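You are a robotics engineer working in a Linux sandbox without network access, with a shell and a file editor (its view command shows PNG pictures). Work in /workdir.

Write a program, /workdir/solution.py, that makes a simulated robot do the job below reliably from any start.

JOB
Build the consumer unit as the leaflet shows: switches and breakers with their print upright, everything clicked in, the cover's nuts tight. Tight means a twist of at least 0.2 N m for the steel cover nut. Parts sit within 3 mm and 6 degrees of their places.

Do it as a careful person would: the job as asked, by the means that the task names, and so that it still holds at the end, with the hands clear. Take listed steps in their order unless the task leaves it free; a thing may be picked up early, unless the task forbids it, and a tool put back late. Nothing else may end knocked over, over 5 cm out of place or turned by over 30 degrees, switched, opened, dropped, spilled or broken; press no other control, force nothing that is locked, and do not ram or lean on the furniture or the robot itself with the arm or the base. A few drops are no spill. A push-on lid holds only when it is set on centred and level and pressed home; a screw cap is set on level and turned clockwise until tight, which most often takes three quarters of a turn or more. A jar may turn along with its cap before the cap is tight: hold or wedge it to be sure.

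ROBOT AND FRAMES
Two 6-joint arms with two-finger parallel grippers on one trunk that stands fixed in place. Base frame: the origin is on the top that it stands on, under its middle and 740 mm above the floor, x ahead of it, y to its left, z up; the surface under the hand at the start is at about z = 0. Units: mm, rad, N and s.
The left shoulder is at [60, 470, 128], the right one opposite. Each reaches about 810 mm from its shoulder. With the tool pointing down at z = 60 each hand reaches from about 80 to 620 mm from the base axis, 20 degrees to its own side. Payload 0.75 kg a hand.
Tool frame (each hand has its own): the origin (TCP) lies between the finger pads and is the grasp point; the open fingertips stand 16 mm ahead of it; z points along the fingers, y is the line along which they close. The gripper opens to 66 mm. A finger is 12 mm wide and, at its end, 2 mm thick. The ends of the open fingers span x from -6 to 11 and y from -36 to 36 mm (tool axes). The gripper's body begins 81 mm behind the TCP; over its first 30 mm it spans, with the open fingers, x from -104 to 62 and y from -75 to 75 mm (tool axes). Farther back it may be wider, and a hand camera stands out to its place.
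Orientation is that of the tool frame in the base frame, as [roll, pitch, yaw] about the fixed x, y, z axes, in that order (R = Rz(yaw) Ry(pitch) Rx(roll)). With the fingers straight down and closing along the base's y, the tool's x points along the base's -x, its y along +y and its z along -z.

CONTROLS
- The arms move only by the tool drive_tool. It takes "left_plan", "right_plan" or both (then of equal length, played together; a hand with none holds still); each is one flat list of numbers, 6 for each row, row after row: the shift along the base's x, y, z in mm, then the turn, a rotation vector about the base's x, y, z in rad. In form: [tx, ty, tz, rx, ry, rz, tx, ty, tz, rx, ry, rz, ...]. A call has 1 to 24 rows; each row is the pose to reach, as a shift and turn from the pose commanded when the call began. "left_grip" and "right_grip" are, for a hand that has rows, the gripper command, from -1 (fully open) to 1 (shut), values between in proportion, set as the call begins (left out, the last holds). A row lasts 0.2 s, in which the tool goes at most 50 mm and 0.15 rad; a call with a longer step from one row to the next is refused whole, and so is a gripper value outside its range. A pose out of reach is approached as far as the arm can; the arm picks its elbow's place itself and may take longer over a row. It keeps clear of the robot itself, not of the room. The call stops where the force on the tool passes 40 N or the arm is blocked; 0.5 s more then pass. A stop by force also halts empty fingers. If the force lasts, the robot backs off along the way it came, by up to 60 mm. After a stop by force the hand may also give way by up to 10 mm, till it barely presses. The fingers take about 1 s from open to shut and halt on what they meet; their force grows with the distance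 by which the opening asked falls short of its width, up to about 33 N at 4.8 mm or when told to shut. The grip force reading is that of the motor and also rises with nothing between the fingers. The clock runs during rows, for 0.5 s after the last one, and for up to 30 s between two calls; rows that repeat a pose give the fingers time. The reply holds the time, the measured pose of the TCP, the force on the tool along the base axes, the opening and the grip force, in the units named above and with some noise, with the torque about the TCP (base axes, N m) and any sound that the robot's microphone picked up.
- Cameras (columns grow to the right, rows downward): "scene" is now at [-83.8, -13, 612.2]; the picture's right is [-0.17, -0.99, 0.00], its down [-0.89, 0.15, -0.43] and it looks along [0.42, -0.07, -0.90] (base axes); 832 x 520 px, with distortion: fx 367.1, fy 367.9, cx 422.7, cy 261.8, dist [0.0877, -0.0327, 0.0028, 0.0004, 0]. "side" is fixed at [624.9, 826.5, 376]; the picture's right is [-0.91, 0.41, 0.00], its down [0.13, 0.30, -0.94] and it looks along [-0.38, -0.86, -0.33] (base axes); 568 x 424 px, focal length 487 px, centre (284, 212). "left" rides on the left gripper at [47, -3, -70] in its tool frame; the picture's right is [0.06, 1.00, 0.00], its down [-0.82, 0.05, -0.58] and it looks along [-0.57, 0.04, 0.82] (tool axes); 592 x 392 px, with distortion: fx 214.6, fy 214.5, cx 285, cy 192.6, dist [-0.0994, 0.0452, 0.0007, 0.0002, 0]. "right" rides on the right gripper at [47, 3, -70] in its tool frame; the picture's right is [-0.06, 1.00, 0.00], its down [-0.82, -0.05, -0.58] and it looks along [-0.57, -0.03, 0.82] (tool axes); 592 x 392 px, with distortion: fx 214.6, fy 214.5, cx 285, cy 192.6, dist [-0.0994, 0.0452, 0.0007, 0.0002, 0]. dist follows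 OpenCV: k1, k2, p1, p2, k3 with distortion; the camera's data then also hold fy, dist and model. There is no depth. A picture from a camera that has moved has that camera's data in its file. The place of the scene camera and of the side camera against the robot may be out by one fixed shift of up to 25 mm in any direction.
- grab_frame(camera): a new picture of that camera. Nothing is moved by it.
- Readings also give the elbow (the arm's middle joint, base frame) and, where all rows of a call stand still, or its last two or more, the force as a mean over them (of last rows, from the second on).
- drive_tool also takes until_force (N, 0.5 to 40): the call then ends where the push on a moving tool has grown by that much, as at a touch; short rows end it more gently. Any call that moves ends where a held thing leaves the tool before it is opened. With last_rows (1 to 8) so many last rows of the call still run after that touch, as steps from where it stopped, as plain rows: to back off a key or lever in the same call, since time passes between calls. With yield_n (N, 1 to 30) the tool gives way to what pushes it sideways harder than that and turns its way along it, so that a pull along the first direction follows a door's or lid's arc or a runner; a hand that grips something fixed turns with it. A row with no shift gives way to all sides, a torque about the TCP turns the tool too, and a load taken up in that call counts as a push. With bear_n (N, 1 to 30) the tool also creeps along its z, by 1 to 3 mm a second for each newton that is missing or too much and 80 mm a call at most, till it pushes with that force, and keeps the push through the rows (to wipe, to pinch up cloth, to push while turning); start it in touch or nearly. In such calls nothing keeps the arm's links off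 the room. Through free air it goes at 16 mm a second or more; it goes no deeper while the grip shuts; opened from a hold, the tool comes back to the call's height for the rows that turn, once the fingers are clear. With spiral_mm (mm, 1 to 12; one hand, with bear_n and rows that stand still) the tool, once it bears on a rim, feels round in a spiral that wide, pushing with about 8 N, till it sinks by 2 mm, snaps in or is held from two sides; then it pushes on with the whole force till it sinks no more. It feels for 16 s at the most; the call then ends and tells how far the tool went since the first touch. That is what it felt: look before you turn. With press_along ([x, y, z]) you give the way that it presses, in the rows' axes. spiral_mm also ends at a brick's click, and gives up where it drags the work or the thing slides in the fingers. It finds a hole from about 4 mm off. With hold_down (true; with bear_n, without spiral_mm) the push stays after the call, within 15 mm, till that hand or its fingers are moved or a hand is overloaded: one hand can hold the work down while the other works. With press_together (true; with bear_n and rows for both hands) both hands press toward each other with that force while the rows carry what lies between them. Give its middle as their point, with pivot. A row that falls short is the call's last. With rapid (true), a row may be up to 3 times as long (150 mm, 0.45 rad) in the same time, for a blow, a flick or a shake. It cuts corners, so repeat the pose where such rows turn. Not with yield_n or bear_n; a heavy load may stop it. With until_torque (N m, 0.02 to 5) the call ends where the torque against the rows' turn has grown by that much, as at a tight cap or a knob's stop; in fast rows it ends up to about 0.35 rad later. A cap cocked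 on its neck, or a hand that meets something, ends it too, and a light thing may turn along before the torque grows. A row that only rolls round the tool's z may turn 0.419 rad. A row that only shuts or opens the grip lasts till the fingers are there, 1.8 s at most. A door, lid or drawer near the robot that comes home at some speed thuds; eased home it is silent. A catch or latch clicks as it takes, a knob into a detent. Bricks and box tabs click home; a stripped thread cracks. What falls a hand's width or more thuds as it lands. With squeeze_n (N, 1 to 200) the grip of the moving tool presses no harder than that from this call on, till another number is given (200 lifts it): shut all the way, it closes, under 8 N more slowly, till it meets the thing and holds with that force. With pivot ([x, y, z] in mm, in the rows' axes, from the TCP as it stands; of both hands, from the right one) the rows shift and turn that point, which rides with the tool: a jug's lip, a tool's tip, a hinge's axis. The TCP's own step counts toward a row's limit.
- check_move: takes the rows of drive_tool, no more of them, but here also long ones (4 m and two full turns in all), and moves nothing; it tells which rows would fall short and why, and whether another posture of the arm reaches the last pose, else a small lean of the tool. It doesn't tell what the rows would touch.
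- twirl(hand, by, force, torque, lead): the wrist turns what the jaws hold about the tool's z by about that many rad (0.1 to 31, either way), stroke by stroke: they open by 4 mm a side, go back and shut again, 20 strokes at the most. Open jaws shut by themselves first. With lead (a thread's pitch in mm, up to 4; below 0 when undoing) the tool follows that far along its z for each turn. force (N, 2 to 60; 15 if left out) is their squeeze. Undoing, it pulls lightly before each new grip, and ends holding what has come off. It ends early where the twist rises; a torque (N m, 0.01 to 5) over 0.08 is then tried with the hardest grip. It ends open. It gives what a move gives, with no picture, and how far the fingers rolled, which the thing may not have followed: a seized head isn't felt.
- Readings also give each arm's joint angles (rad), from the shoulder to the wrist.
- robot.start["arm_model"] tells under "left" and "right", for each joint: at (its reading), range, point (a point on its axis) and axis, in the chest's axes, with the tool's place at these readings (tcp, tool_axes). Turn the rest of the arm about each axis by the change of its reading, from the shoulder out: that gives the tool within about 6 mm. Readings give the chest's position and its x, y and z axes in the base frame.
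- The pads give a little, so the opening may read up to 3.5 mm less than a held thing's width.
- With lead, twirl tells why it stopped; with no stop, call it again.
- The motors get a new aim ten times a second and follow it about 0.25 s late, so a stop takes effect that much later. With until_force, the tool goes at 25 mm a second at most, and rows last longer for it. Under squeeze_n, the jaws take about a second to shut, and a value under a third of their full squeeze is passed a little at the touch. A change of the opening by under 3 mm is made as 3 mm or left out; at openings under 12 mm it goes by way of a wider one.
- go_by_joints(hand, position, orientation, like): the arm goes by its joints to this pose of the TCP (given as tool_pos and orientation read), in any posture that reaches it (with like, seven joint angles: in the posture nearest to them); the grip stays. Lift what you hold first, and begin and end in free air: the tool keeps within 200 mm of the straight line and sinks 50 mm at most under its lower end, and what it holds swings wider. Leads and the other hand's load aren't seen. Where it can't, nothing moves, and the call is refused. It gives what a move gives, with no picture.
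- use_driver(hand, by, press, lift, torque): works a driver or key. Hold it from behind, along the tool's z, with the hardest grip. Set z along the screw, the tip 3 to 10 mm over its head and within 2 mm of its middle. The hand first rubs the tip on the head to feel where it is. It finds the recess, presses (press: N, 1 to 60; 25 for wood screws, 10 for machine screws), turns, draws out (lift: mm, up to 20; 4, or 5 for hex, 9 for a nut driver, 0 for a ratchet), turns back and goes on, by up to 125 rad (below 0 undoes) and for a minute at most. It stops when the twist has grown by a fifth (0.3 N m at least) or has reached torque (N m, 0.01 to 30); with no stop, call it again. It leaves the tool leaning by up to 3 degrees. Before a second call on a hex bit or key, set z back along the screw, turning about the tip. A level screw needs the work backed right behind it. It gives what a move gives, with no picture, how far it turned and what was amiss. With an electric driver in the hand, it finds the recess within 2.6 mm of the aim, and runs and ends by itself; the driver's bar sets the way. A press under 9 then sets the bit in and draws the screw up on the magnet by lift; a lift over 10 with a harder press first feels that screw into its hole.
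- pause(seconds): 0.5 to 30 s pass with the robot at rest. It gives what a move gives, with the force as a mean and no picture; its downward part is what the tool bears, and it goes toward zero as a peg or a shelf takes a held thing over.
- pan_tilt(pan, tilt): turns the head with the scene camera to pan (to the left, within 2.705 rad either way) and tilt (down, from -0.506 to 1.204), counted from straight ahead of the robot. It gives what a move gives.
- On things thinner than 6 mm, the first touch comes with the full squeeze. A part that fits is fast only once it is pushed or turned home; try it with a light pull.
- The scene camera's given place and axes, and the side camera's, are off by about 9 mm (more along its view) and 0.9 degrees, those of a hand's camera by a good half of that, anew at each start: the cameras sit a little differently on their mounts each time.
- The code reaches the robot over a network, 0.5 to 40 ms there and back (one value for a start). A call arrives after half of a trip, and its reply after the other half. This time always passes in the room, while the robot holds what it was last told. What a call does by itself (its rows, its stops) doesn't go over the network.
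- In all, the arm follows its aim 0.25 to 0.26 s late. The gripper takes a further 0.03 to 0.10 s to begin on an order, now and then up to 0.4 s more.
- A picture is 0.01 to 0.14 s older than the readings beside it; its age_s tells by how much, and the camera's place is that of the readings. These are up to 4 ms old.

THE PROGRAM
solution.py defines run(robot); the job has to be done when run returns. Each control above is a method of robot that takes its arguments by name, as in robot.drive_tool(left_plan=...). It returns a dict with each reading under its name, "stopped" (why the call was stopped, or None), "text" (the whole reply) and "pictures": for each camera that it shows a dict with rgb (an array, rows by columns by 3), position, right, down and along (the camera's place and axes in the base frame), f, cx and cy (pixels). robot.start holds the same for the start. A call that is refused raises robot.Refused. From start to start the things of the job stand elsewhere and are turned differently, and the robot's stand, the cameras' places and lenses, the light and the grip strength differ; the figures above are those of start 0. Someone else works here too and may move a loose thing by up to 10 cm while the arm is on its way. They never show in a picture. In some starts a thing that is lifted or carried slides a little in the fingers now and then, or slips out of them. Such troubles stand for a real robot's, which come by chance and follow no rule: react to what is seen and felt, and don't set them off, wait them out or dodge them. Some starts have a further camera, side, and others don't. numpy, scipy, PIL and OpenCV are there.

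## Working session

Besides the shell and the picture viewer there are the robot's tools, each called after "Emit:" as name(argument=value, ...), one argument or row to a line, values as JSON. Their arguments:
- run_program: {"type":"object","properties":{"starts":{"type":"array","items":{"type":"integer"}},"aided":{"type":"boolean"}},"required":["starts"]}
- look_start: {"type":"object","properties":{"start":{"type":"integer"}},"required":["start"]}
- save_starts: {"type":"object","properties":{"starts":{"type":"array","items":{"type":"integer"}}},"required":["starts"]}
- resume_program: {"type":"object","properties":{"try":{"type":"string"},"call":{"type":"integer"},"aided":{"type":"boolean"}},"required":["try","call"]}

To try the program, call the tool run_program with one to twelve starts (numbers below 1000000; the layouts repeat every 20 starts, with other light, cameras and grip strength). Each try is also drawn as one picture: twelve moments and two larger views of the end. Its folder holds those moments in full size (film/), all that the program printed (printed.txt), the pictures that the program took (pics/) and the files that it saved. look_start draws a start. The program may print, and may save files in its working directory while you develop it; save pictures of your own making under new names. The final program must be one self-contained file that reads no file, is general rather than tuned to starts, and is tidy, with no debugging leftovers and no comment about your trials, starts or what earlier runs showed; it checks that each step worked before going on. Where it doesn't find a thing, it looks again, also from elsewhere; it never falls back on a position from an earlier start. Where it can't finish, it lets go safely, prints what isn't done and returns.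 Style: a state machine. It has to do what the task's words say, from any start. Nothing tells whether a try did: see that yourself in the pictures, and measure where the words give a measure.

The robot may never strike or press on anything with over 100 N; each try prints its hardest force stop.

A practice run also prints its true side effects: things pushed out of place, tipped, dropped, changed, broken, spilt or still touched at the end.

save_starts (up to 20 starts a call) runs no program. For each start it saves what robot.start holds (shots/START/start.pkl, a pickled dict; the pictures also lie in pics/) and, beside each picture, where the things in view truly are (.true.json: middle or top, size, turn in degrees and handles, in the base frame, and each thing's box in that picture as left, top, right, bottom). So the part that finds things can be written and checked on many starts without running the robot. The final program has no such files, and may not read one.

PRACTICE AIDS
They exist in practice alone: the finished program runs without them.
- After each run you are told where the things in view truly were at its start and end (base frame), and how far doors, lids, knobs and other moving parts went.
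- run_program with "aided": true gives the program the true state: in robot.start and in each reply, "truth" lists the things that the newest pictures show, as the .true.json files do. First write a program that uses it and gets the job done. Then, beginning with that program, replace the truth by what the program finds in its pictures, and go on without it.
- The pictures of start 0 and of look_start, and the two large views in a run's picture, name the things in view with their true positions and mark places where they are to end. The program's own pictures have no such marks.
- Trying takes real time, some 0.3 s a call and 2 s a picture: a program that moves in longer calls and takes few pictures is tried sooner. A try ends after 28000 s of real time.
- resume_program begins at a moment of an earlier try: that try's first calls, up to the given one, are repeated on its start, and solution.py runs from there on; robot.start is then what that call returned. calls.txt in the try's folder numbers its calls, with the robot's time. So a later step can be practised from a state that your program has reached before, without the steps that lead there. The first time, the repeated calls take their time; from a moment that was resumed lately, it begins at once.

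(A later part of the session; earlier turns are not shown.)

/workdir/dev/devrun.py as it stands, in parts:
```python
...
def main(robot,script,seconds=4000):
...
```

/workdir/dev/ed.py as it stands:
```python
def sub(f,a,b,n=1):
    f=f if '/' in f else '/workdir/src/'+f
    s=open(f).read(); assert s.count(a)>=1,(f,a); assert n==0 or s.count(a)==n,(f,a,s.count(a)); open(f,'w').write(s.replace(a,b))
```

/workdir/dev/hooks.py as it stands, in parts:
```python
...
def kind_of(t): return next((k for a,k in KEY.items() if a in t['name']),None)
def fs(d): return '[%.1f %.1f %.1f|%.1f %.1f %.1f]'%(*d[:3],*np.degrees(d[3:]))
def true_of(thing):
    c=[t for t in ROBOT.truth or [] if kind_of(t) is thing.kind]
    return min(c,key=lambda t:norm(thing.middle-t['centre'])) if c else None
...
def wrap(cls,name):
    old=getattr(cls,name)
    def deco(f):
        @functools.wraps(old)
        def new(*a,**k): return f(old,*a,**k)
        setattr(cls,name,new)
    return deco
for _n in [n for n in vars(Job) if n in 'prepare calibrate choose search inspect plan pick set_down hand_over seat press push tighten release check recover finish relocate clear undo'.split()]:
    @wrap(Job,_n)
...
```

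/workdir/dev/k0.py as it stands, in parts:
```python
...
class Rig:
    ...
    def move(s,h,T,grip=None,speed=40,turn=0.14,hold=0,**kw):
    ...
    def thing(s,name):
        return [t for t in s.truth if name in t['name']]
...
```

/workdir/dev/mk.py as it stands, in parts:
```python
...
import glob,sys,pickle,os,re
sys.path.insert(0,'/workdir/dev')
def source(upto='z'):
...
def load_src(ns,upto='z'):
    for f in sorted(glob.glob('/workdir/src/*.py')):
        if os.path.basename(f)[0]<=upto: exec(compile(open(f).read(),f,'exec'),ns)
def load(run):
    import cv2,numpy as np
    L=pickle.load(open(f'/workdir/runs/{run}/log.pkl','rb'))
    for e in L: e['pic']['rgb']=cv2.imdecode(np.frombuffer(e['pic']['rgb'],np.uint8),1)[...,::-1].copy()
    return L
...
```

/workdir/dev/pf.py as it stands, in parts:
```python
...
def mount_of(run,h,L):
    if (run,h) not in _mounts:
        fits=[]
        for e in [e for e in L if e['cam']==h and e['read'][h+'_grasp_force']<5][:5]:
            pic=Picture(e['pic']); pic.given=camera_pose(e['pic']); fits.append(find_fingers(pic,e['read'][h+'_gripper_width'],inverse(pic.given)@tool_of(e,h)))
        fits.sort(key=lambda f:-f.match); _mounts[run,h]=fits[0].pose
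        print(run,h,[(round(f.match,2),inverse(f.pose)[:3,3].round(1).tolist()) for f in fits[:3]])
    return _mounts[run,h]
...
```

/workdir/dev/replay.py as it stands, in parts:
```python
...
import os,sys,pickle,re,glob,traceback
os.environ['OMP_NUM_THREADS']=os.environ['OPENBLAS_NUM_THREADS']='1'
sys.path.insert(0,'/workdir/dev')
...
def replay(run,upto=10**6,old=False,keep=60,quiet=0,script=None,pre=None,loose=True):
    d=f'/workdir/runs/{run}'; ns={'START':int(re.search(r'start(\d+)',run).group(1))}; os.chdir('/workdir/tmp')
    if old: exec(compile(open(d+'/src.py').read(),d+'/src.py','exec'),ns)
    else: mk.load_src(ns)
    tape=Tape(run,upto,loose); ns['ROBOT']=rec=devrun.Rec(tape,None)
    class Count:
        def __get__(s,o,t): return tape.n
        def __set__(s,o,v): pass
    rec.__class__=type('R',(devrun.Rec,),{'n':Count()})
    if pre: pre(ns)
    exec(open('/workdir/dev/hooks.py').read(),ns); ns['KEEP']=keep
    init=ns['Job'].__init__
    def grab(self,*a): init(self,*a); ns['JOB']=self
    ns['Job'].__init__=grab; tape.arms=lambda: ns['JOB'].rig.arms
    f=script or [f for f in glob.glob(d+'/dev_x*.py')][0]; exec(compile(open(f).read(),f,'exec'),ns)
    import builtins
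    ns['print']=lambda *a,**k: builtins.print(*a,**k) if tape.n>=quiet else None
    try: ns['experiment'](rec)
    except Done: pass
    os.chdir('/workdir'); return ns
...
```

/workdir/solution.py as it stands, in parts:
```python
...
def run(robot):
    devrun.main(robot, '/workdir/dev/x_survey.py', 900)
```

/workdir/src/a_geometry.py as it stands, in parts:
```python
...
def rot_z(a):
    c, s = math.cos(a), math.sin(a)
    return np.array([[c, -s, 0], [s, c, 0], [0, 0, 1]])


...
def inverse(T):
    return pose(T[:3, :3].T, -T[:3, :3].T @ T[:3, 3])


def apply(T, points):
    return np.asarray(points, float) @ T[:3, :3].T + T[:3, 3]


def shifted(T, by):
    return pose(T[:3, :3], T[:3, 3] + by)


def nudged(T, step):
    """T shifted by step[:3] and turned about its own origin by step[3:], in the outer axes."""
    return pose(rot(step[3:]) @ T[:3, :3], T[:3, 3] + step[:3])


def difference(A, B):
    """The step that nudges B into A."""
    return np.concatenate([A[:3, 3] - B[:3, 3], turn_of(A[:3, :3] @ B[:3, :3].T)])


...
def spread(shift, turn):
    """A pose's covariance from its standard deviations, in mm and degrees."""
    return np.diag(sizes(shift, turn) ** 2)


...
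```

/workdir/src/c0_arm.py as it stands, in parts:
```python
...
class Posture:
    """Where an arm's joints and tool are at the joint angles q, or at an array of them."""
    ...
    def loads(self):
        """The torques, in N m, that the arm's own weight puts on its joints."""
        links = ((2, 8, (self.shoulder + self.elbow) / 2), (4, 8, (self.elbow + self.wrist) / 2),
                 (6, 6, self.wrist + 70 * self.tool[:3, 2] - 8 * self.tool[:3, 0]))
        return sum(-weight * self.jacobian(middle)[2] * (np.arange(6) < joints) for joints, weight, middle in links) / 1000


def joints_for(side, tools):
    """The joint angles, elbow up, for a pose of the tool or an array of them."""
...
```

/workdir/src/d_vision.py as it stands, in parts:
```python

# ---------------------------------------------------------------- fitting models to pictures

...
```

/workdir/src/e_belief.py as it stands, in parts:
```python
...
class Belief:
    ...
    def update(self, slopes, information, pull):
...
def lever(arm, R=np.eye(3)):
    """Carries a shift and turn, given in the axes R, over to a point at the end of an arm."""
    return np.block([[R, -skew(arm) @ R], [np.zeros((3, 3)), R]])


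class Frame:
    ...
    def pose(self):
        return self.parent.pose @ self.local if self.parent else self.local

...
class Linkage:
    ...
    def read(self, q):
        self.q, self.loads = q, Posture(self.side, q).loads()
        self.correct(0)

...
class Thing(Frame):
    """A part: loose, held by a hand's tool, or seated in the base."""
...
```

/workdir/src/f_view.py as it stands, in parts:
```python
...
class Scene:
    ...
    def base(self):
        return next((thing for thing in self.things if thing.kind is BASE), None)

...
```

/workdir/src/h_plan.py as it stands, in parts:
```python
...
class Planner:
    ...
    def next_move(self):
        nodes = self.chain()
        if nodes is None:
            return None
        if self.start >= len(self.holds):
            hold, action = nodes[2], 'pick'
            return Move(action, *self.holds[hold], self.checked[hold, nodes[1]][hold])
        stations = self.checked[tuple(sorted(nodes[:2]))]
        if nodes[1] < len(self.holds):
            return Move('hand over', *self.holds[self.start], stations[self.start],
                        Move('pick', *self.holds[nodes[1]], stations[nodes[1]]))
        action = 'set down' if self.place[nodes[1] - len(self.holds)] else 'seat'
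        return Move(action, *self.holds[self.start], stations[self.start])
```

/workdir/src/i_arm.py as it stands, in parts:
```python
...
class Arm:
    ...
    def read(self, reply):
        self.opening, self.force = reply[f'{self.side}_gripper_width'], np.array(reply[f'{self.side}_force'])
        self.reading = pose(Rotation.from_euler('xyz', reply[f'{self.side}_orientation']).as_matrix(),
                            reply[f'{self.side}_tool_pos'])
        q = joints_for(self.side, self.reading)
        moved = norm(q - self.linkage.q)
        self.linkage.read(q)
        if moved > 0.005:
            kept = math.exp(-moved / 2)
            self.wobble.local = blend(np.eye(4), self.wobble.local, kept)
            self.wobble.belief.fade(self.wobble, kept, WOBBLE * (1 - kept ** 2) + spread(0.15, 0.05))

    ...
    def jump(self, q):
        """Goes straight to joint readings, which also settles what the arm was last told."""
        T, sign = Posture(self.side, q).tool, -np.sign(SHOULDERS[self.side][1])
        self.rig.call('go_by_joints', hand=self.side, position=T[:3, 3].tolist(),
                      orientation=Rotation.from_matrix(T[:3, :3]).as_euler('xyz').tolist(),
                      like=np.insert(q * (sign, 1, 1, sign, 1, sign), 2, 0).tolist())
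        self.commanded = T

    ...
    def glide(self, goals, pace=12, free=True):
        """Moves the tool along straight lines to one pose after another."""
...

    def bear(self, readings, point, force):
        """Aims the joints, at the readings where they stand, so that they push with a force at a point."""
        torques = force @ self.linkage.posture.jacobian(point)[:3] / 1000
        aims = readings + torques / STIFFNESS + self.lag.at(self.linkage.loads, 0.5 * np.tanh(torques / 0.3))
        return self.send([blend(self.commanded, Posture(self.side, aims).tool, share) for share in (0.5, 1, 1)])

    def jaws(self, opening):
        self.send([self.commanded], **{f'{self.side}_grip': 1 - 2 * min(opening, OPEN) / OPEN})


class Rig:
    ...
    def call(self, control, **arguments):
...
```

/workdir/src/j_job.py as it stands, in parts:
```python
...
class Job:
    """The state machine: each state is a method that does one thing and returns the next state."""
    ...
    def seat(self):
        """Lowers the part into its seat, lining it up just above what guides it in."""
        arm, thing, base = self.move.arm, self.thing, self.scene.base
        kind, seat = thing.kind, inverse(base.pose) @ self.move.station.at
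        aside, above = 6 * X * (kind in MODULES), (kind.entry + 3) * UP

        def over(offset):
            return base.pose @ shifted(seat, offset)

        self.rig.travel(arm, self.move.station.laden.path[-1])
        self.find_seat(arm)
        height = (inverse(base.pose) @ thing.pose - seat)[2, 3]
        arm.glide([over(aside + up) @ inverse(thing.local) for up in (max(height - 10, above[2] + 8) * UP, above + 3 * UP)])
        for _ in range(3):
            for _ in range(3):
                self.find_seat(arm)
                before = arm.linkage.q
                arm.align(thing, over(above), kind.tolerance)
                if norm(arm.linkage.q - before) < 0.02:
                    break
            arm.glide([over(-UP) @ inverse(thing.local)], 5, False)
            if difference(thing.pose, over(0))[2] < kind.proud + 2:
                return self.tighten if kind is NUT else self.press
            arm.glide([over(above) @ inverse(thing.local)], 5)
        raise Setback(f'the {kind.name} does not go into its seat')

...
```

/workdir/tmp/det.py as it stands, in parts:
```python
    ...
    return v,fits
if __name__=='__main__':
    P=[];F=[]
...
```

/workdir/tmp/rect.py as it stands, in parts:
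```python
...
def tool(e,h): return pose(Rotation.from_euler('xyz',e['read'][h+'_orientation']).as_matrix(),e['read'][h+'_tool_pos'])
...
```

```bash
cd /workdir; cat > dev/mock.py <<'E'
"""kinematic mock: python3 dev/mock.py N.. runs the whole job on tmp/sceneN.pkl with oracle vision"""
import os,sys,pickle,time,traceback,io,contextlib
os.environ['OMP_NUM_THREADS']=os.environ['OPENBLAS_NUM_THREADS']='1'
sys.path.insert(0,'/workdir/dev')
import mk,numpy as np
from scipy.spatial.transform import Rotation
def make(N):
    ns={'START':N}; mk.load_src(ns); G=type('G',(),ns); G=type('G',(),{k:staticmethod(v) if callable(v) and not isinstance(v,type) else v for k,v in ns.items() if not k.startswith('__')})
    start=pickle.load(open(f'/workdir/shots/{N%20}/start.pkl','rb')); rng=np.random.default_rng(N)
    class Robot:
        class Refused(Exception): pass
        def __init__(s):
            s.start=start; s.n=0; s.t=0; s.truth=None; s.pics=0; s.lag=G.Lag(); s.job=None
            s.cmd={a:G.pose(Rotation.from_euler('xyz',start[a+'_orientation']).as_matrix(),start[a+'_tool_pos']) for a in ('left','right')}
            s.q={a:G.joints_for(a,T) for a,T in s.cmd.items()}; s.w={'left':66.,'right':66.}; s.heard=''
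        def go(s,a,T):
            aim=G.joints_for(a,T); loads=G.Posture(a,aim).loads()
            lo,hi=aim-s.lag.at(loads,np.ones(6)),aim-s.lag.at(loads,-np.ones(6)); q=np.clip(s.q[a],lo,hi)
            s.q[a]=q+(q!=s.q[a])*rng.normal(size=6)*0.002
        def reply(s):
            s.n+=1; r={'t':s.t,'stopped':None,'text':s.heard,'pictures':{}}; s.heard=''
            for a in s.q:
                T=G.Posture(a,s.q[a]).tool; r.update({a+'_tool_pos':T[:3,3],a+'_orientation':Rotation.from_matrix(T[:3,:3]).as_euler('xyz'),a+'_force':[0,0,0],a+'_gripper_width':s.w[a],a+'_grasp_force':0})
            return r
        def drive_tool(s,**k):
            for a in s.q:
                if a+'_plan' in k:
                    rows=np.reshape(k[a+'_plan'],(-1,6)); T0=last=s.cmd[a]; assert len(rows)<=24
                    for row in rows:
                        T=G.nudged(T0,row); d=G.difference(T,last); assert np.linalg.norm(d[:3])<=50 and np.linalg.norm(d[3:])<=.15,d
                        s.go(a,T); last=T
                    s.cmd[a]=last; dt=0.2*len(rows)+.5
                    if a+'_grip' in k:
                        w=(1-k[a+'_grip'])*33; m=s.job.move; dt+=0.5
                        s.w[a]=w if w>1 else (m.taker.grip if m.taker and m.taker.arm.side==a else m.grip).width-1
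            s.t+=dt; return s.reply()
        def go_by_joints(s,hand,position,orientation,like):
            s.cmd[hand]=G.pose(Rotation.from_euler('xyz',orientation).as_matrix(),position); s.go(hand,s.cmd[hand]); s.t+=2; return s.reply()
        def twirl(s,**k): s.t+=20; s.w[k['hand']]=34; s.heard='stopped: the twist rose'; return s.reply()
        def pause(s,seconds): s.t+=seconds; return s.reply()
        def pan_tilt(s,**k): s.t+=1; return s.reply()
    R=ns['ROBOT']=Robot(); exec(open('/workdir/dev/hooks.py').read(),ns)
    class FakeView:
        def __init__(s,*a): pass
        def track(s,*a,**k): return True
        def find_again(s,*a,**k): return True
        def take_stock(s,*a,**k): pass
    def look(self,arm,*a,**k): R.pics+=1; return FakeView()
    G.Rig.look=look
    bear=G.Arm.bear
    def fakebear(self,q,p,f,*a,**k): R.t+=1.1; self.rig.heard.append('heard: snap')
    G.Arm.bear=fakebear
    job=R.job=G.Job(R); kinds={k.name:k for f in G.FAMILIES+((G.BENCH,),) for k in f}; sc=job.scene
    for name,T in pickle.load(open(f'/workdir/tmp/scene{N}.pkl','rb')):
        th=G.Thing(sc.belief,kinds[name],T,G.spread(1,1)); sc.things.append(th)
        if name=='bench': sc.bench=th
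    def prepare():
        for a in job.rig.arms: a.jump(a.home)
        return job.choose
    job.prepare=prepare
    return ns,G,job,R
if __name__=='__main__':
    for N in map(int,sys.argv[1:]):
        ns,G,job,R=make(N); buf=io.StringIO(); c=time.process_time()
        def skip():
            print('SKIP',job.steps[0][0].name); job.steps.pop(0); job.spent.clear()
            for a in job.rig.arms:
                if a.held: job.scene.things.remove(a.held); a.held=None; R.w[a.side]=66; a.jump(a.home)
            return job.choose
        job.search=job.recover=skip
        with contextlib.redirect_stdout(buf):
            try: job.run()
            except Exception: traceback.print_exc(file=sys.stdout)
        txt=buf.getvalue(); open(f'/workdir/tmp/mock{N}.txt','w').write(txt); line=''
        for l in txt.splitlines():
            if l.startswith('== inspect'): line+=' | '+l.split(None,4)[4][:4]+' '
            elif l.startswith('   ->'): w=l.split(); line+={'pick':'p','set_down':'d','hand_over':'h','seat':'S'}.get(w[1],w[1])+w[2][0].upper()+l.split('tilt ')[1].split()[0]+' '
            elif l.startswith(('Setback','SKIP')) or 'Error' in l: line+='<'+l[:70]+'> '
        print(N,'t%.0f calls %d pics %d cpu %.0f'%(R.t,R.n,R.pics,time.process_time()-c),line,flush=True)
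E
sed -i "s/'hand over'/'hand_over'/; s/'set down'/'set_down'/" src/h_plan.py
cp runs/011_start0/scene.pkl tmp/scene0.pkl; timeout 500 python3 dev/mock.py 0; tail -20 tmp/mock0.txt
```

```text
0 t687 calls 321 pics 153 cpu 12  | grom pL45 SL45  | grom pL15 dL15 pR0 SR1 <SKIP busbar>  | eart pL8 hL42 SR15  | neut pL14 hL46 SR15  | main pL0 SL0  | trip pL15 dL75 pR15 SR15  | yell pL15 SL15  | yell pL15 SL15  | blue pL30 SL30  | blue pL30 SL30  | gree pL30 SL30 <SKIP green breaker>  | blan pR30 dR60 pR0 SR0 <SKIP cover>  | nut pL0 SL0  | nut pL1 dL0 pR0 SR0 
   shut 25.2
== plan  #299 t637 nut
   -> set_down left grip z [ 0.0  0.0 -1.0] w 26.2 tilt 0 at [205.0   0.1  29.8] tight 4.8 q [ -73.0   33.0   80.0   -0.0   67.0 -132.0]
== set_down  #299 t637 nut
   align [-0.7 -1.0 -1.6|0.0 -0.2 0.4] -> [-0.7 -1.0 -1.6|0.0 -0.2 0.4] 0 nudges
== plan  #305 t651 nut
   -> pick right grip z [ 0.0  0.0 -1.0] w 26.2 tilt 0 at [205.8   0.8  30.1] tight 5.1 q [ 73.0  34.0  79.0   0.0  67.0 148.0]
== pick  #305 t651 nut
   align [1.5 -0.6 -0.2|-0.0 0.2 -0.1] -> [1.5 -0.6 -0.2|-0.0 0.2 -0.1] 0 nudges
   align [0.7 -1.1 -2.8|0.1 0.1 -0.1] -> [0.0 -0.4 0.2|-0.3 0.2 -0.3] 1 nudges
   shut 25.2
== plan  #313 t671 nut
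   -> seat right grip z [ 0.0 -0.0 -1.0] w 26.2 tilt 0 at [ 368.0 -151.6   96.5] tight 7.0 q [ 46.0  20.0  88.0   0.0  72.0 149.0]
== seat  #313 t671 nut
   align [1.6 0.7 3.1|0.0 0.1 0.3] -> [0.0 0.6 0.3|0.3 0.6 0.4] 1 nudges
== tighten  #317 t678 nut
== release  #317 t678 nut
== check  #319 t681 nut
== choose  #319 t681 
== finish  #319 t681 nut
```

```bash
cd /workdir; (timeout 280 python3 dev/mock.py 1 2 3 6 8 > tmp/m1.txt &  timeout 280 python3 dev/mock.py 10 12 15 17 19 > tmp/m2.txt; wait); cat tmp/m1.txt tmp/m2.txt
```

```text
1 t998 calls 458 pics 212 cpu 21  | grom pL0 SL0  | grom pL30 dL30 pR0 SR0 <SKIP busbar>  | eart pR11 dR1 pL0 hL59 SR16  | neut pL3 hL42 SR15  | main pL45 dL44 pL15 SL15  | trip pL17 dL75 pR15 SR16  | yell pL30 SL30  | yell pL0 dL0 pR15 SR15  | blue pL1 dL1 pR0 SR0  | blue pL0 dL0 pR15 SR15  | gree pL0 dL0 pR0 SR0  | gree pL0 dL0 pR15 SR15  | blan pR0 SR0  | cove pR0 SR0  | nut pR3 dR0 pL0 SL0  | nut pR45 dR46 pR0 SR0 
2 t692 calls 322 pics 153 cpu 13  | grom pL45 dL44 pL45 dL45 pL0 SL0 <SKIP grommet>  | busb pR3 SR0  | eart <Setback: no way was found to move the earth bar> <SKIP earth bar>  | neut pL15 hL42 SR30  | main pL8 dL75 pL15 SL15  | main <SKIP trip switch>  | yell pL30 SL30  | yell pL30 SL30  | blue pL0 dL0 pR15 SR15  | blue pL0 dL0 pR15 SR15  | gree pL0 dL0 pR15 SR15  | gree pL0 dL0 pR15 SR15  | blan pR0 SR0  | cove pR1 SR0 <SKIP nut> <SKIP nut> 
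3 t800 calls 376 pics 182 cpu 16  | grom pL1 SL1  | grom pL1 dL0 pR0 SR0  | busb pR0 SR0  | eart pL15 hL43 SR0  | neut pL11 hL56 SR30  | trip  | trip <SKIP main switch>  | trip pL34 SL45  | yell pL30 SL30  | yell pL1 dL0 pR15 SR15  | blue pL1 dL0 pR15 SR15  | blue pL0 dL0 pR15 SR15  | gree pL1 dL0 pR15 SR15  | gree pL1 dL0 pR15 SR15  | blan pR30 dR59 pR0 SR0  | cove pR0 SR0  | nut pL0 SL0 <SKIP nut> 
6 t875 calls 390 pics 187 cpu 13  | grom pL0 SL0  | grom pL3 dL0 pR0 SR0  | busb pR1 SR0  | eart pL8 hL43 SR0  | neut pL13 hL43 SR15  | main pR35 dR60 pL15 SL15  | trip pL18 dL60 pR15 SR15  | yell pL31 SL30  | yell pL30 SL30  | blue pL1 dL0 pR0 SR0  | blue pL0 dL0 pR15 SR15  | gree pL1 dL0 pR0 SR0  | gree pL0 dL0 pR15 SR15  | blan pR15 dR75 pR0 SR0  | cove pR0 SR0  | grom <SKIP nut> <SKIP nut> 
8 t756 calls 352 pics 166 cpu 17  | grom pL45 <Setback: no way was found to move the grommet> <SKIP grommet>  | grom pL0 <Setback: the left arm finds no clear way> <SKIP grommet>  | busb pR2 SR0  | eart pL14 hL46 SR16  | neut pR15 hR51 SL15  | main pL45 dL46 pL0 SL0  | trip pL15 SL15  | yell pL30 SL30  | yell pL30 SL30  | blue pL30 SL31  | blue pL29 SL31  | gree pL0 dL0 pR0 SR0  | gree pL0 dL0 pR0 SR0  | blan pR0 SR0  | cove pR0 SR0  | nut pR15 dR16 pL0 SL0  | nut pR0 SR0 
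10 t639 calls 298 pics 142 cpu 16  | grom <Setback: no way was found to move the grommet> <SKIP grommet>  | grom pL15 SL15  | busb pL3 SL0  | eart pL6 hL42 SR15  | neut <Setback: no way was found to move the neutral bar> <SKIP neutral bar>  | main pL0 dL0 pR45 dR45 pL0 SL0  | trip pL0 dL0 pL45 dL44 pL0 SL0  | yell pL1 SL0  | yell pL15 SL15  | blue pL16 SL15  | blue pL15 SL15  | gree pL31 SL30  | gree pL30 SL30  | blan pR15 SR15  | cove pR14 <Setback: no way was found to move the cover> <SKIP cover>  | nut <Setback: no way was found to move the nut> <SKIP nut>  | nut <Setback: no way was found to move the nut> <SKIP nut> 
12 t765 calls 352 pics 171 cpu 21  | grom pL15 SL15  | grom pR0 SR0  | busb pL8 SL0  | eart pL0 hL56 dR30 pL15 SL15  | neut pR38 hR33 SL0  | main pL0 dL0 pL30 dL59 pL0 SL0  | trip pL44 dL45 pL0 SL0  | yell pL0 SL0  | yell pL0 SL0  | blue pL16 SL15  | blue pL16 SL15  | gree pL15 SL15  | gree pL31 SL30  | blan pL16 dL75 pR15 SR16  | cove pR31 SR30 <SKIP nut> <SKIP nut> 
15 t817 calls 374 pics 183 cpu 20  | grom pL45 <Setback: no way was found to move the grommet> <SKIP grommet>  | grom pR0 SR0  | busb pR0 SR0  | eart pL14 hL46 SR0  | neut pL3 hL59 SR15  | main pL0 dL0 pL45 dL45 pR15 SR16  | trip pL14 dL75 pR15 SR15  | yell pL0 dL1 pR15 SR15 <SKIP yellow breaker>  | blue pL0 dL0 pR0 SR0  | blue pL0 dL1 pR15 SR15  | gree pL1 dL0 pR15 SR15  | gree pL0 dL0 pR15 SR15  | blan <Setback: no way was found to move the blanking module> <SKIP blanking module>  | cove pR1 SR0  | nut pL0 SL0  | nut pR0 SR1 
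17 t760 calls 378 pics 163 cpu 12  | grom pL0 SL0  | grom pL30 SL30  | busb pR0 SR0  | eart pR5 hR76 SL30  | neut pR17 hR53 SL15  | main pL37 dL44 pL0 SL0  | trip pL15 dL75 pL15 SL15  | yell pL15 SL15  | yell pL14 SL15  | blue pL31 SL31  | blue pL30 SL30  | gree pL31 SL30  | gree pL0 dL0 pR15 SR15  | blan pR16 dR75 pR0 SR0  | cove pR15 SR15 <SKIP nut> <SKIP nut> 
19 t960 calls 450 pics 210 cpu 20  | grom pL0 SL0  | grom pR15 SR15  | busb pR15 SR15  | eart pL12 hL46 SR0  | neut pL14 hL51 SR29  | main pL44 dL45 pL15 SL15  | trip pL11 dL0 pL30 dL60 pR15 SR16  | yell pL29 SL31  | yell pL0 dL0 pR15 SR15  | blue pL0 dL0 pR15 SR15  | blue pL1 dL0 pR15 SR15  | gree pL0 dL0 pR15 SR15  | gree pL0 dL0 pR15 SR15  | blan pR0 dR0 pR30 dR60 pR0 SR0  | cove pR0 <Setback: no way was found to move the cover> <SKIP cover>  | nut pR0 dR0 pL0 SL0  | nut <Setback: no way was found to move the nut> <SKIP nut> 
```

```bash
cd /workdir; cat > /tmp/e.py <<'E'
import sys; sys.path.insert(0,'/workdir/dev')
from ed import sub
sub('j_job.py','''            arm.glide([over(-UP) @ inverse(thing.local)], 5, False)
            if difference(thing.pose, over(0))[2] < kind.proud + 2:
                return self.tighten if kind is NUT else self.press
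''','''            height = arm.lower(thing, over(-UP)) - 1
            if kind is NUT and height < kind.entry - 1:
                return self.tighten
            if height < kind.proud + 2:
                return self.press
''')
sub('i_arm.py','''    def bear(self, readings, point, force):''','''    def lower(self, frame, goal):
        """Lowers a frame that rides on the tool to a pose till it rests on something, and tells how far short it is."""
        above = difference(frame.pose, goal)[2]
        for height in np.linspace(above, 0, math.ceil(above / 7) + 1)[1:]:
            self.glide([shifted(goal, height * UP) @ inverse(frame.local)], 4, False)
            if (above := difference(frame.pose, goal)[2]) > height + 3.5:
                break
        return above

    def bear(self, readings, point, force):''')
E
python3 /tmp/e.py
cat >> dev/hooks.py <<'E'
@wrap(Arm,'lower')
def _(old,self,frame,goal,*a,**k):
    r=old(self,frame,goal,*a,**k); R=lever(np.zeros(3),goal[:3,:3].T); print('   lower',fs(R@difference(frame.pose,goal)),'read',self.force); return r
def in_base(thing):
    t=true_of(thing); b=[t for t in ROBOT.truth or [] if kind_of(t) is BASE]
    if not t or not b: return ''
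    W=pose(rot_z(radians(b[0]['yaw'])),(*b[0]['centre'][:2],9)); return 'TRUE in base %s tilt %s yaw %s base %s %s'%(apply(inverse(W),t['centre'])-thing.kind.shape.middle,t['tilt'],t['yaw'],b[0]['centre'],b[0]['yaw'])
E
cat > dev/x_stage.py <<'E'
PLAN={0:[0,1,7,8],3:[2,3,4],1:[5,6,7],6:[14,15,16],17:[3,4,13,0],12:[1,2,14,15],19:[5,6,13],8:[4,7,8,9,10]}
def experiment(robot):
    job=Job(robot); scene=job.scene; job.steps=[STEPS[i] for i in PLAN[START%20]]
    def snap(): robot.grab_frame(camera='scene')
    def tighten():
        arm=job.move.arm
        for i in range(6):
            z=arm.tool.pose[:3,3].copy(); r=job.rig.call('twirl',hand=arm.side,by=25,force=15,torque=0.3,lead=1.0)
            print('   TWIRL t%.0f'%r['t'],[l for l in r['text'].splitlines() if not l.startswith(('left_','right_','chest','head','t:'))],arm.tool.pose[:3,3]-z,arm.opening,arm.force)
            robot.grab_frame(camera=arm.side)
            if 'twist' in (r['stopped'] or '') or 'torque' in (r['stopped'] or ''): break
        arm.commanded=arm.reading
        return job.release
    job.tighten=tighten
    def recover():
        snap()
        for arm in job.rig.arms:
            if arm.held:
                th=arm.held; arm.jaws(OPEN); arm.held=None; scene.things.remove(th)
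            try: arm.glide([shifted(arm.tool.pose,60*UP)])
            except Setback as e: print('..',e)
        job.steps.pop(0); job.spent.clear(); return job.choose
    job.recover=recover
    check=job.check
    def check2():
        r=check(); th=job.thing; print('   seated',fs(difference(th.local,inverse(scene.base.pose)@job.move.station.at)),in_base(th)); return r
    check2.__name__='check'; job.check=check2
    job.run()
E
cat > solution.py <<'E'
import sys
sys.path.insert(0, '/workdir/dev')
import devrun
def run(robot):
    devrun.main(robot, '/workdir/dev/x_stage.py', 2400)
E
timeout 100 python3 dev/mock.py 3
```

```text
3 t844 calls 408 pics 181 cpu 15  | grom pL1 SL1  | grom pL1 dL0 pR0 SR0  | busb pR0 SR0  | eart pL15 hL43 SR0  | neut pL11 hL56 SR30  | trip  | trip <SKIP main switch>  | trip pL34 SL44  | yell pL30 SL30  | yell pL1 dL0 pR15 SR15  | blue pL1 dL0 pR15 SR15  | blue pL0 dL0 pR15 SR15  | gree pL1 dL1 pR15 SR15  | gree pL1 dL1 pR15 SR15  | blan pR30 dR60 pR0 SR0  | cove pR0 SR0  | nut pL0 SL0 <SKIP nut> 
```

```bash
cd /workdir; sed -i 's/^PLAN=.*/PLAN={0:[0,1,7,8],3:[2,3,4],6:[5,6,7],1:[14,15,16],17:[3,4,13,0],12:[1,2,14],19:[5,6,13],8:[4,7,8,9]}/' dev/x_stage.py
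```

```text
(no output)
```

Emit:
run_program(
  starts=[0,3,6,1,17,12,19,8],
  aided=true,
)

```text
start 0: the program ran to its end; ended at 294 s after 203 calls; force stops 0; side effects: none; picture: runs/013_start0/film.png
truly, at the start (base frame, mm): consumer unit base middle [367.0, -35.0, 52.0], turned -89.0 degrees; orange busbar middle [154.0, -149.0, 13.0], turned -99.0 degrees; white front cover middle [353.0, -360.0, 43.0], turned 1.0 degrees; cable grommet middle [493.0, 415.0, 14.0], turned -176.0 degrees; cable grommet middle [436.0, 289.0, 20.0], turned 113.0 degrees; blue neutral bar middle [175.0, 149.0, 15.0], turned -49.0 degrees; green earth bar middle [174.0, 14.0, 15.0], turned 79.0 degrees; red main switch middle [435.0, 341.0, 46.0], turned -89.0 degrees; black trip switch middle [531.0, 280.0, 27.0], turned 68.0 degrees; yellow breaker middle [312.0, 254.0, 46.0], turned -89.0 degrees; yellow breaker middle [314.0, 154.0, 46.0], turned -89.0 degrees; blue breaker middle [310.0, 354.0, 46.0], turned -89.0 degrees; blue breaker middle [313.0, 204.0, 46.0], turned -89.0 degrees; green breaker middle [311.0, 304.0, 46.0], turned -89.0 degrees; green breaker middle [438.0, 211.0, 46.0], turned -89.0 degrees; grey blanking module middle [420.0, -227.0, 18.0], turned -128.0 degrees
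truly, at the end (base frame, mm): consumer unit base middle [367.0, -35.0, 52.0], turned -89.0 degrees; orange busbar middle [154.0, -149.0, 13.0], turned -99.0 degrees; white front cover middle [353.0, -360.0, 43.0], turned 1.0 degrees; cable grommet middle [493.0, 415.0, 14.0], turned -176.0 degrees; cable grommet middle [313.0, 72.0, 25.0], turned 74.0 degrees; blue neutral bar middle [175.0, 149.0, 15.0], turned -49.0 degrees; green earth bar middle [174.0, 14.0, 15.0], turned 79.0 degrees; red main switch middle [435.0, 341.0, 46.0], turned -89.0 degrees; black trip switch middle [531.0, 280.0, 27.0], turned 68.0 degrees; yellow breaker middle [312.0, 254.0, 46.0], turned -89.0 degrees; yellow breaker middle [314.0, 154.0, 46.0], turned -89.0 degrees; blue breaker middle [310.0, 354.0, 46.0], turned -89.0 degrees; blue breaker middle [313.0, 204.0, 46.0], turned -89.0 degrees; green breaker middle [311.0, 304.0, 46.0], turned -89.0 degrees; green breaker middle [438.0, 211.0, 46.0], turned -89.0 degrees; grey blanking module middle [420.0, -227.0, 18.0], turned -127.0 degrees

start 3: the program ran to its end; ended at 167 s after 99 calls; force stops 0; side effects: none; picture: runs/013_start3/film.png
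truly, at the start (base frame, mm): consumer unit base middle [419.0, -64.0, 52.0], turned -91.0 degrees; orange busbar middle [215.0, -228.0, 16.0], turned 39.0 degrees; white front cover middle [410.0, -366.0, 43.0], turned 95.0 degrees; cable grommet middle [542.0, 242.0, 20.0], turned 4.0 degrees; cable grommet middle [306.0, 355.0, 20.0], turned 89.0 degrees; blue neutral bar middle [207.0, -30.0, 14.0], turned 30.0 degrees; green earth bar middle [230.0, 73.0, 15.0], turned 166.0 degrees; red main switch middle [205.0, 229.0, 25.0], turned 177.0 degrees; black trip switch middle [240.0, 326.0, 27.0], turned -174.0 degrees; yellow breaker middle [372.0, 227.0, 46.0], turned -91.0 degrees; yellow breaker middle [371.0, 127.0, 46.0], turned -91.0 degrees; blue breaker middle [374.0, 327.0, 46.0], turned -91.0 degrees; blue breaker middle [372.0, 177.0, 46.0], turned -91.0 degrees; green breaker middle [373.0, 277.0, 46.0], turned -91.0 degrees; green breaker middle [497.0, 180.0, 46.0], turned -91.0 degrees; grey blanking module middle [220.0, -108.0, 18.0], turned 175.0 degrees
truly, at the end (base frame, mm): consumer unit base middle [419.0, -64.0, 52.0], turned -91.0 degrees; orange busbar middle [377.0, -79.0, 20.0], turned 89.0 degrees; white front cover middle [410.0, -366.0, 43.0], turned 95.0 degrees; cable grommet middle [542.0, 242.0, 20.0], turned 4.0 degrees; cable grommet middle [306.0, 355.0, 20.0], turned 89.0 degrees; blue neutral bar middle [202.0, -34.0, 13.0], turned -35.0 degrees; green earth bar middle [212.0, 30.0, 21.0], turned 165.0 degrees; red main switch middle [205.0, 229.0, 25.0], turned 177.0 degrees; black trip switch middle [240.0, 326.0, 27.0], turned -174.0 degrees; yellow breaker middle [372.0, 227.0, 46.0], turned -91.0 degrees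; yellow breaker middle [371.0, 127.0, 46.0], turned -91.0 degrees; blue breaker middle [374.0, 327.0, 46.0], turned -91.0 degrees; blue breaker middle [372.0, 177.0, 46.0], turned -91.0 degrees; green breaker middle [373.0, 277.0, 46.0], turned -91.0 degrees; green breaker middle [497.0, 180.0, 46.0], turned -91.0 degrees; grey blanking module middle [220.0, -109.0, 18.0], turned 175.0 degrees

start 6: the program ran to its end; ended at 265 s after 169 calls; force stops 0; side effects: none; picture: runs/013_start6/film.png
truly, at the start (base frame, mm): consumer unit base middle [405.0, -58.0, 52.0], turned -90.0 degrees; orange busbar middle [271.0, -196.0, 16.0], turned -93.0 degrees; white front cover middle [407.0, -418.0, 43.0], turned 177.0 degrees; cable grommet middle [218.0, 288.0, 20.0], turned 21.0 degrees; cable grommet middle [480.0, 326.0, 20.0], turned 77.0 degrees; blue neutral bar middle [203.0, -74.0, 15.0], turned 91.0 degrees; green earth bar middle [195.0, 67.0, 14.0], turned 5.0 degrees; red main switch middle [177.0, 142.0, 23.0], turned 180.0 degrees; black trip switch middle [483.0, 385.0, 25.0], turned 87.0 degrees; yellow breaker middle [358.0, 233.0, 46.0], turned -90.0 degrees; yellow breaker middle [357.0, 133.0, 46.0], turned -90.0 degrees; blue breaker middle [359.0, 333.0, 46.0], turned -90.0 degrees; blue breaker middle [357.0, 183.0, 46.0], turned -90.0 degrees; green breaker middle [358.0, 283.0, 46.0], turned -90.0 degrees; green breaker middle [482.0, 187.0, 46.0], turned -90.0 degrees; grey blanking module middle [390.0, -273.0, 18.0], turned 21.0 degrees
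truly, at the end (base frame, mm): consumer unit base middle [405.0, -58.0, 52.0], turned -90.0 degrees; orange busbar middle [271.0, -196.0, 16.0], turned -93.0 degrees; white front cover middle [407.0, -418.0, 43.0], turned 177.0 degrees; cable grommet middle [218.0, 288.0, 20.0], turned 21.0 degrees; cable grommet middle [480.0, 326.0, 20.0], turned 77.0 degrees; blue neutral bar middle [203.0, -74.0, 15.0], turned 91.0 degrees; green earth bar middle [194.0, 67.0, 14.0], turned 5.0 degrees; red main switch middle [406.0, 23.0, 65.0], turned -90.0 degrees; black trip switch middle [405.0, -12.0, 65.0], turned -90.0 degrees; yellow breaker middle [406.0, -40.0, 65.0], turned -90.0 degrees; yellow breaker middle [357.0, 133.0, 46.0], turned -90.0 degrees; blue breaker middle [359.0, 333.0, 46.0], turned -90.0 degrees; blue breaker middle [357.0, 183.0, 46.0], turned -90.0 degrees; green breaker middle [358.0, 283.0, 46.0], turned -90.0 degrees; green breaker middle [482.0, 187.0, 46.0], turned -90.0 degrees; grey blanking module middle [390.0, -273.0, 18.0], turned 18.0 degrees

start 1: the program ran to its end; ended at 493 s after 80 calls; force stops 0; side effects: none; picture: runs/013_start1/film.png
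truly, at the start (base frame, mm): consumer unit base middle [409.0, -60.0, 52.0], turned -91.0 degrees; orange busbar middle [255.0, -33.0, 16.0], turned -35.0 degrees; white front cover middle [328.0, -436.0, 43.0], turned -135.0 degrees; cable grommet middle [578.0, 180.0, 20.0], turned -42.0 degrees; cable grommet middle [242.0, 238.0, 20.0], turned -144.0 degrees; blue neutral bar middle [196.0, 66.0, 13.0], turned 156.0 degrees; green earth bar middle [202.0, -194.0, 15.0], turned -107.0 degrees; red main switch middle [565.0, 261.0, 27.0], turned 90.0 degrees; black trip switch middle [288.0, 385.0, 25.0], turned 89.0 degrees; yellow breaker middle [363.0, 231.0, 46.0], turned -91.0 degrees; yellow breaker middle [362.0, 131.0, 46.0], turned -91.0 degrees; blue breaker middle [365.0, 331.0, 46.0], turned -91.0 degrees; blue breaker middle [362.0, 181.0, 46.0], turned -91.0 degrees; green breaker middle [364.0, 281.0, 46.0], turned -91.0 degrees; green breaker middle [487.0, 184.0, 46.0], turned -91.0 degrees; grey blanking module middle [406.0, -245.0, 42.0], turned -91.0 degrees
truly, at the end (base frame, mm): consumer unit base middle [409.0, -60.0, 52.0], turned -91.0 degrees; orange busbar middle [255.0, -33.0, 16.0], turned -35.0 degrees; white front cover middle [327.0, -434.0, 43.0], turned -136.0 degrees; cable grommet middle [579.0, 180.0, 20.0], turned -42.0 degrees; cable grommet middle [242.0, 238.0, 20.0], turned -144.0 degrees; blue neutral bar middle [196.0, 66.0, 13.0], turned 156.0 degrees; green earth bar middle [202.0, -194.0, 15.0], turned -107.0 degrees; red main switch middle [565.0, 261.0, 27.0], turned 89.0 degrees; black trip switch middle [288.0, 385.0, 25.0], turned 89.0 degrees; yellow breaker middle [363.0, 231.0, 46.0], turned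 -91.0 degrees; yellow breaker middle [362.0, 131.0, 46.0], turned -91.0 degrees; blue breaker middle [365.0, 331.0, 46.0], turned -91.0 degrees; blue breaker middle [363.0, 181.0, 46.0], turned -91.0 degrees; green breaker middle [364.0, 281.0, 46.0], turned -91.0 degrees; green breaker middle [488.0, 184.0, 46.0], turned -91.0 degrees; grey blanking module middle [406.0, -245.0, 42.0], turned -91.0 degrees

start 17: the program ran to its end; ended at 258 s after 169 calls; force stops 0; side effects: none; picture: runs/013_start17/film.png
truly, at the start (base frame, mm): consumer unit base middle [422.0, 9.0, 52.0], turned -90.0 degrees; orange busbar middle [282.0, -81.0, 16.0], turned -90.0 degrees; white front cover middle [317.0, -345.0, 43.0], turned 163.0 degrees; cable grommet middle [539.0, 398.0, 20.0], turned 117.0 degrees; cable grommet middle [450.0, 402.0, 20.0], turned 61.0 degrees; blue neutral bar middle [226.0, 124.0, 15.0], turned 81.0 degrees; green earth bar middle [208.0, -169.0, 13.0], turned -61.0 degrees; red main switch middle [214.0, 324.0, 27.0], turned -180.0 degrees; black trip switch middle [503.0, 333.0, 27.0], turned -100.0 degrees; yellow breaker middle [371.0, 299.0, 46.0], turned -90.0 degrees; yellow breaker middle [371.0, 199.0, 46.0], turned -90.0 degrees; blue breaker middle [370.0, 399.0, 46.0], turned -90.0 degrees; blue breaker middle [371.0, 249.0, 46.0], turned -90.0 degrees; green breaker middle [370.0, 349.0, 46.0], turned -90.0 degrees; green breaker middle [496.0, 254.0, 46.0], turned -90.0 degrees; grey blanking module middle [502.0, -196.0, 18.0], turned 167.0 degrees
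truly, at the end (base frame, mm): consumer unit base middle [421.0, 9.0, 52.0], turned -90.0 degrees; orange busbar middle [281.0, -89.0, 16.0], turned -89.0 degrees; white front cover middle [317.0, -345.0, 43.0], turned 163.0 degrees; cable grommet middle [539.0, 398.0, 20.0], turned 117.0 degrees; cable grommet middle [369.0, 117.0, 25.0], turned -27.0 degrees; blue neutral bar middle [275.0, -13.0, 15.0], turned -168.0 degrees; green earth bar middle [478.0, -46.0, 26.0], turned -90.0 degrees; red main switch middle [214.0, 324.0, 27.0], turned -180.0 degrees; black trip switch middle [503.0, 333.0, 27.0], turned -99.0 degrees; yellow breaker middle [371.0, 299.0, 46.0], turned -90.0 degrees; yellow breaker middle [371.0, 199.0, 46.0], turned -90.0 degrees; blue breaker middle [370.0, 399.0, 46.0], turned -90.0 degrees; blue breaker middle [371.0, 249.0, 46.0], turned -90.0 degrees; green breaker middle [370.0, 349.0, 46.0], turned -90.0 degrees; green breaker middle [496.0, 254.0, 46.0], turned -90.0 degrees; grey blanking module middle [132.0, 20.0, 9.0], turned 139.0 degrees

start 12: the program ran to its end; ended at 118 s after 71 calls; force stops 0; side effects: none; picture: runs/013_start12/film.png
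truly, at the start (base frame, mm): consumer unit base middle [417.0, 63.0, 52.0], turned -91.0 degrees; orange busbar middle [200.0, -28.0, 15.0], turned 178.0 degrees; white front cover middle [335.0, -340.0, 42.0], turned 165.0 degrees; cable grommet middle [294.0, 17.0, 20.0], turned -95.0 degrees; cable grommet middle [580.0, 324.0, 20.0], turned 99.0 degrees; blue neutral bar middle [200.0, 42.0, 13.0], turned -21.0 degrees; green earth bar middle [473.0, 253.0, 15.0], turned 130.0 degrees; red main switch middle [479.0, 356.0, 27.0], turned -125.0 degrees; black trip switch middle [233.0, 240.0, 27.0], turned -177.0 degrees; yellow breaker middle [372.0, 354.0, 46.0], turned -91.0 degrees; yellow breaker middle [370.0, 254.0, 46.0], turned -91.0 degrees; blue breaker middle [373.0, 454.0, 46.0], turned -91.0 degrees; blue breaker middle [371.0, 304.0, 46.0], turned -91.0 degrees; green breaker middle [373.0, 404.0, 46.0], turned -91.0 degrees; green breaker middle [496.0, 307.0, 46.0], turned -91.0 degrees; grey blanking module middle [198.0, 108.0, 15.0], turned 179.0 degrees
truly, at the end (base frame, mm): consumer unit base middle [417.0, 63.0, 52.0], turned -91.0 degrees; orange busbar middle [376.0, 49.0, 20.0], turned -91.0 degrees; white front cover middle [334.0, -346.0, 42.0], turned 166.0 degrees; cable grommet middle [294.0, 17.0, 20.0], turned -95.0 degrees; cable grommet middle [580.0, 324.0, 20.0], turned 99.0 degrees; blue neutral bar middle [200.0, 42.0, 13.0], turned -21.0 degrees; green earth bar middle [473.0, 253.0, 15.0], turned 130.0 degrees; red main switch middle [479.0, 356.0, 27.0], turned -124.0 degrees; black trip switch middle [233.0, 240.0, 27.0], turned -177.0 degrees; yellow breaker middle [372.0, 354.0, 46.0], turned -91.0 degrees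; yellow breaker middle [370.0, 254.0, 46.0], turned -91.0 degrees; blue breaker middle [373.0, 454.0, 46.0], turned -91.0 degrees; blue breaker middle [371.0, 304.0, 46.0], turned -91.0 degrees; green breaker middle [373.0, 404.0, 46.0], turned -91.0 degrees; green breaker middle [496.0, 307.0, 46.0], turned -91.0 degrees; grey blanking module middle [197.0, 108.0, 15.0], turned 179.0 degrees

start 19: the program ran to its end; ended at 293 s after 203 calls; force stops 0; side effects: none; picture: runs/013_start19/film.png
truly, at the start (base frame, mm): consumer unit base middle [416.0, -66.0, 52.0], turned -90.0 degrees; orange busbar middle [243.0, 133.0, 16.0], turned -97.0 degrees; white front cover middle [431.0, -414.0, 43.0], turned 179.0 degrees; cable grommet middle [302.0, 39.0, 20.0], turned 84.0 degrees; cable grommet middle [566.0, 338.0, 20.0], turned 59.0 degrees; blue neutral bar middle [218.0, -90.0, 15.0], turned 108.0 degrees; green earth bar middle [232.0, 12.0, 15.0], turned -113.0 degrees; red main switch middle [285.0, 364.0, 27.0], turned 87.0 degrees; black trip switch middle [199.0, 243.0, 25.0], turned 180.0 degrees; yellow breaker middle [367.0, 224.0, 46.0], turned -90.0 degrees; yellow breaker middle [366.0, 124.0, 46.0], turned -90.0 degrees; blue breaker middle [367.0, 324.0, 46.0], turned -90.0 degrees; blue breaker middle [367.0, 174.0, 46.0], turned -90.0 degrees; green breaker middle [367.0, 274.0, 46.0], turned -90.0 degrees; green breaker middle [492.0, 179.0, 46.0], turned -90.0 degrees; grey blanking module middle [377.0, -272.0, 18.0], turned -123.0 degrees
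truly, at the end (base frame, mm): consumer unit base middle [416.0, -66.0, 52.0], turned -90.0 degrees; orange busbar middle [243.0, 133.0, 16.0], turned -97.0 degrees; white front cover middle [431.0, -414.0, 43.0], turned 179.0 degrees; cable grommet middle [302.0, 39.0, 20.0], turned 84.0 degrees; cable grommet middle [566.0, 338.0, 20.0], turned 59.0 degrees; blue neutral bar middle [218.0, -90.0, 15.0], turned 108.0 degrees; green earth bar middle [232.0, 12.0, 15.0], turned -113.0 degrees; red main switch middle [285.0, 364.0, 27.0], turned 87.0 degrees; black trip switch middle [199.0, 243.0, 25.0], turned 180.0 degrees; yellow breaker middle [367.0, 224.0, 46.0], turned -90.0 degrees; yellow breaker middle [366.0, 124.0, 46.0], turned -90.0 degrees; blue breaker middle [367.0, 324.0, 46.0], turned -90.0 degrees; blue breaker middle [367.0, 174.0, 46.0], turned -90.0 degrees; green breaker middle [367.0, 274.0, 46.0], turned -90.0 degrees; green breaker middle [492.0, 179.0, 46.0], turned -90.0 degrees; grey blanking module middle [377.0, -272.0, 18.0], turned -123.0 degrees

start 8: the program ran to its end; ended at 251 s after 174 calls; force stops 0; side effects: none; picture: runs/013_start8/film.png
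truly, at the start (base frame, mm): consumer unit base middle [402.0, -28.0, 52.0], turned -92.0 degrees; orange busbar middle [203.0, -25.0, 16.0], turned 71.0 degrees; white front cover middle [336.0, -395.0, 43.0], turned 12.0 degrees; cable grommet middle [566.0, 355.0, 20.0], turned 63.0 degrees; cable grommet middle [183.0, 357.0, 14.0], turned 95.0 degrees; blue neutral bar middle [236.0, 143.0, 15.0], turned 68.0 degrees; green earth bar middle [295.0, -30.0, 15.0], turned -92.0 degrees; red main switch middle [471.0, 347.0, 27.0], turned 99.0 degrees; black trip switch middle [487.0, 274.0, 46.0], turned -92.0 degrees; yellow breaker middle [362.0, 263.0, 46.0], turned -92.0 degrees; yellow breaker middle [358.0, 163.0, 46.0], turned -92.0 degrees; blue breaker middle [365.0, 363.0, 46.0], turned -92.0 degrees; blue breaker middle [360.0, 213.0, 46.0], turned -92.0 degrees; green breaker middle [363.0, 313.0, 46.0], turned -92.0 degrees; green breaker middle [485.0, 214.0, 46.0], turned -92.0 degrees; grey blanking module middle [395.0, -213.0, 42.0], turned -92.0 degrees
truly, at the end (base frame, mm): consumer unit base middle [402.0, -28.0, 52.0], turned -92.0 degrees; orange busbar middle [203.0, -24.0, 16.0], turned 71.0 degrees; white front cover middle [336.0, -395.0, 43.0], turned 12.0 degrees; cable grommet middle [566.0, 355.0, 20.0], turned 63.0 degrees; cable grommet middle [183.0, 357.0, 14.0], turned 95.0 degrees; blue neutral bar middle [459.0, 25.0, 27.0], turned 88.0 degrees; green earth bar middle [295.0, -30.0, 15.0], turned -92.0 degrees; red main switch middle [471.0, 348.0, 27.0], turned 97.0 degrees; black trip switch middle [487.0, 274.0, 46.0], turned -92.0 degrees; yellow breaker middle [402.0, -10.0, 65.0], turned -92.0 degrees;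 yellow breaker middle [401.0, -28.0, 66.0], turned -91.0 degrees; blue breaker middle [365.0, 363.0, 46.0], turned -92.0 degrees; blue breaker middle [401.0, -46.0, 66.0], turned -92.0 degrees; green breaker middle [363.0, 313.0, 46.0], turned -92.0 degrees; green breaker middle [485.0, 214.0, 46.0], turned -92.0 degrees; grey blanking module middle [395.0, -213.0, 42.0], turned -92.0 degrees
```

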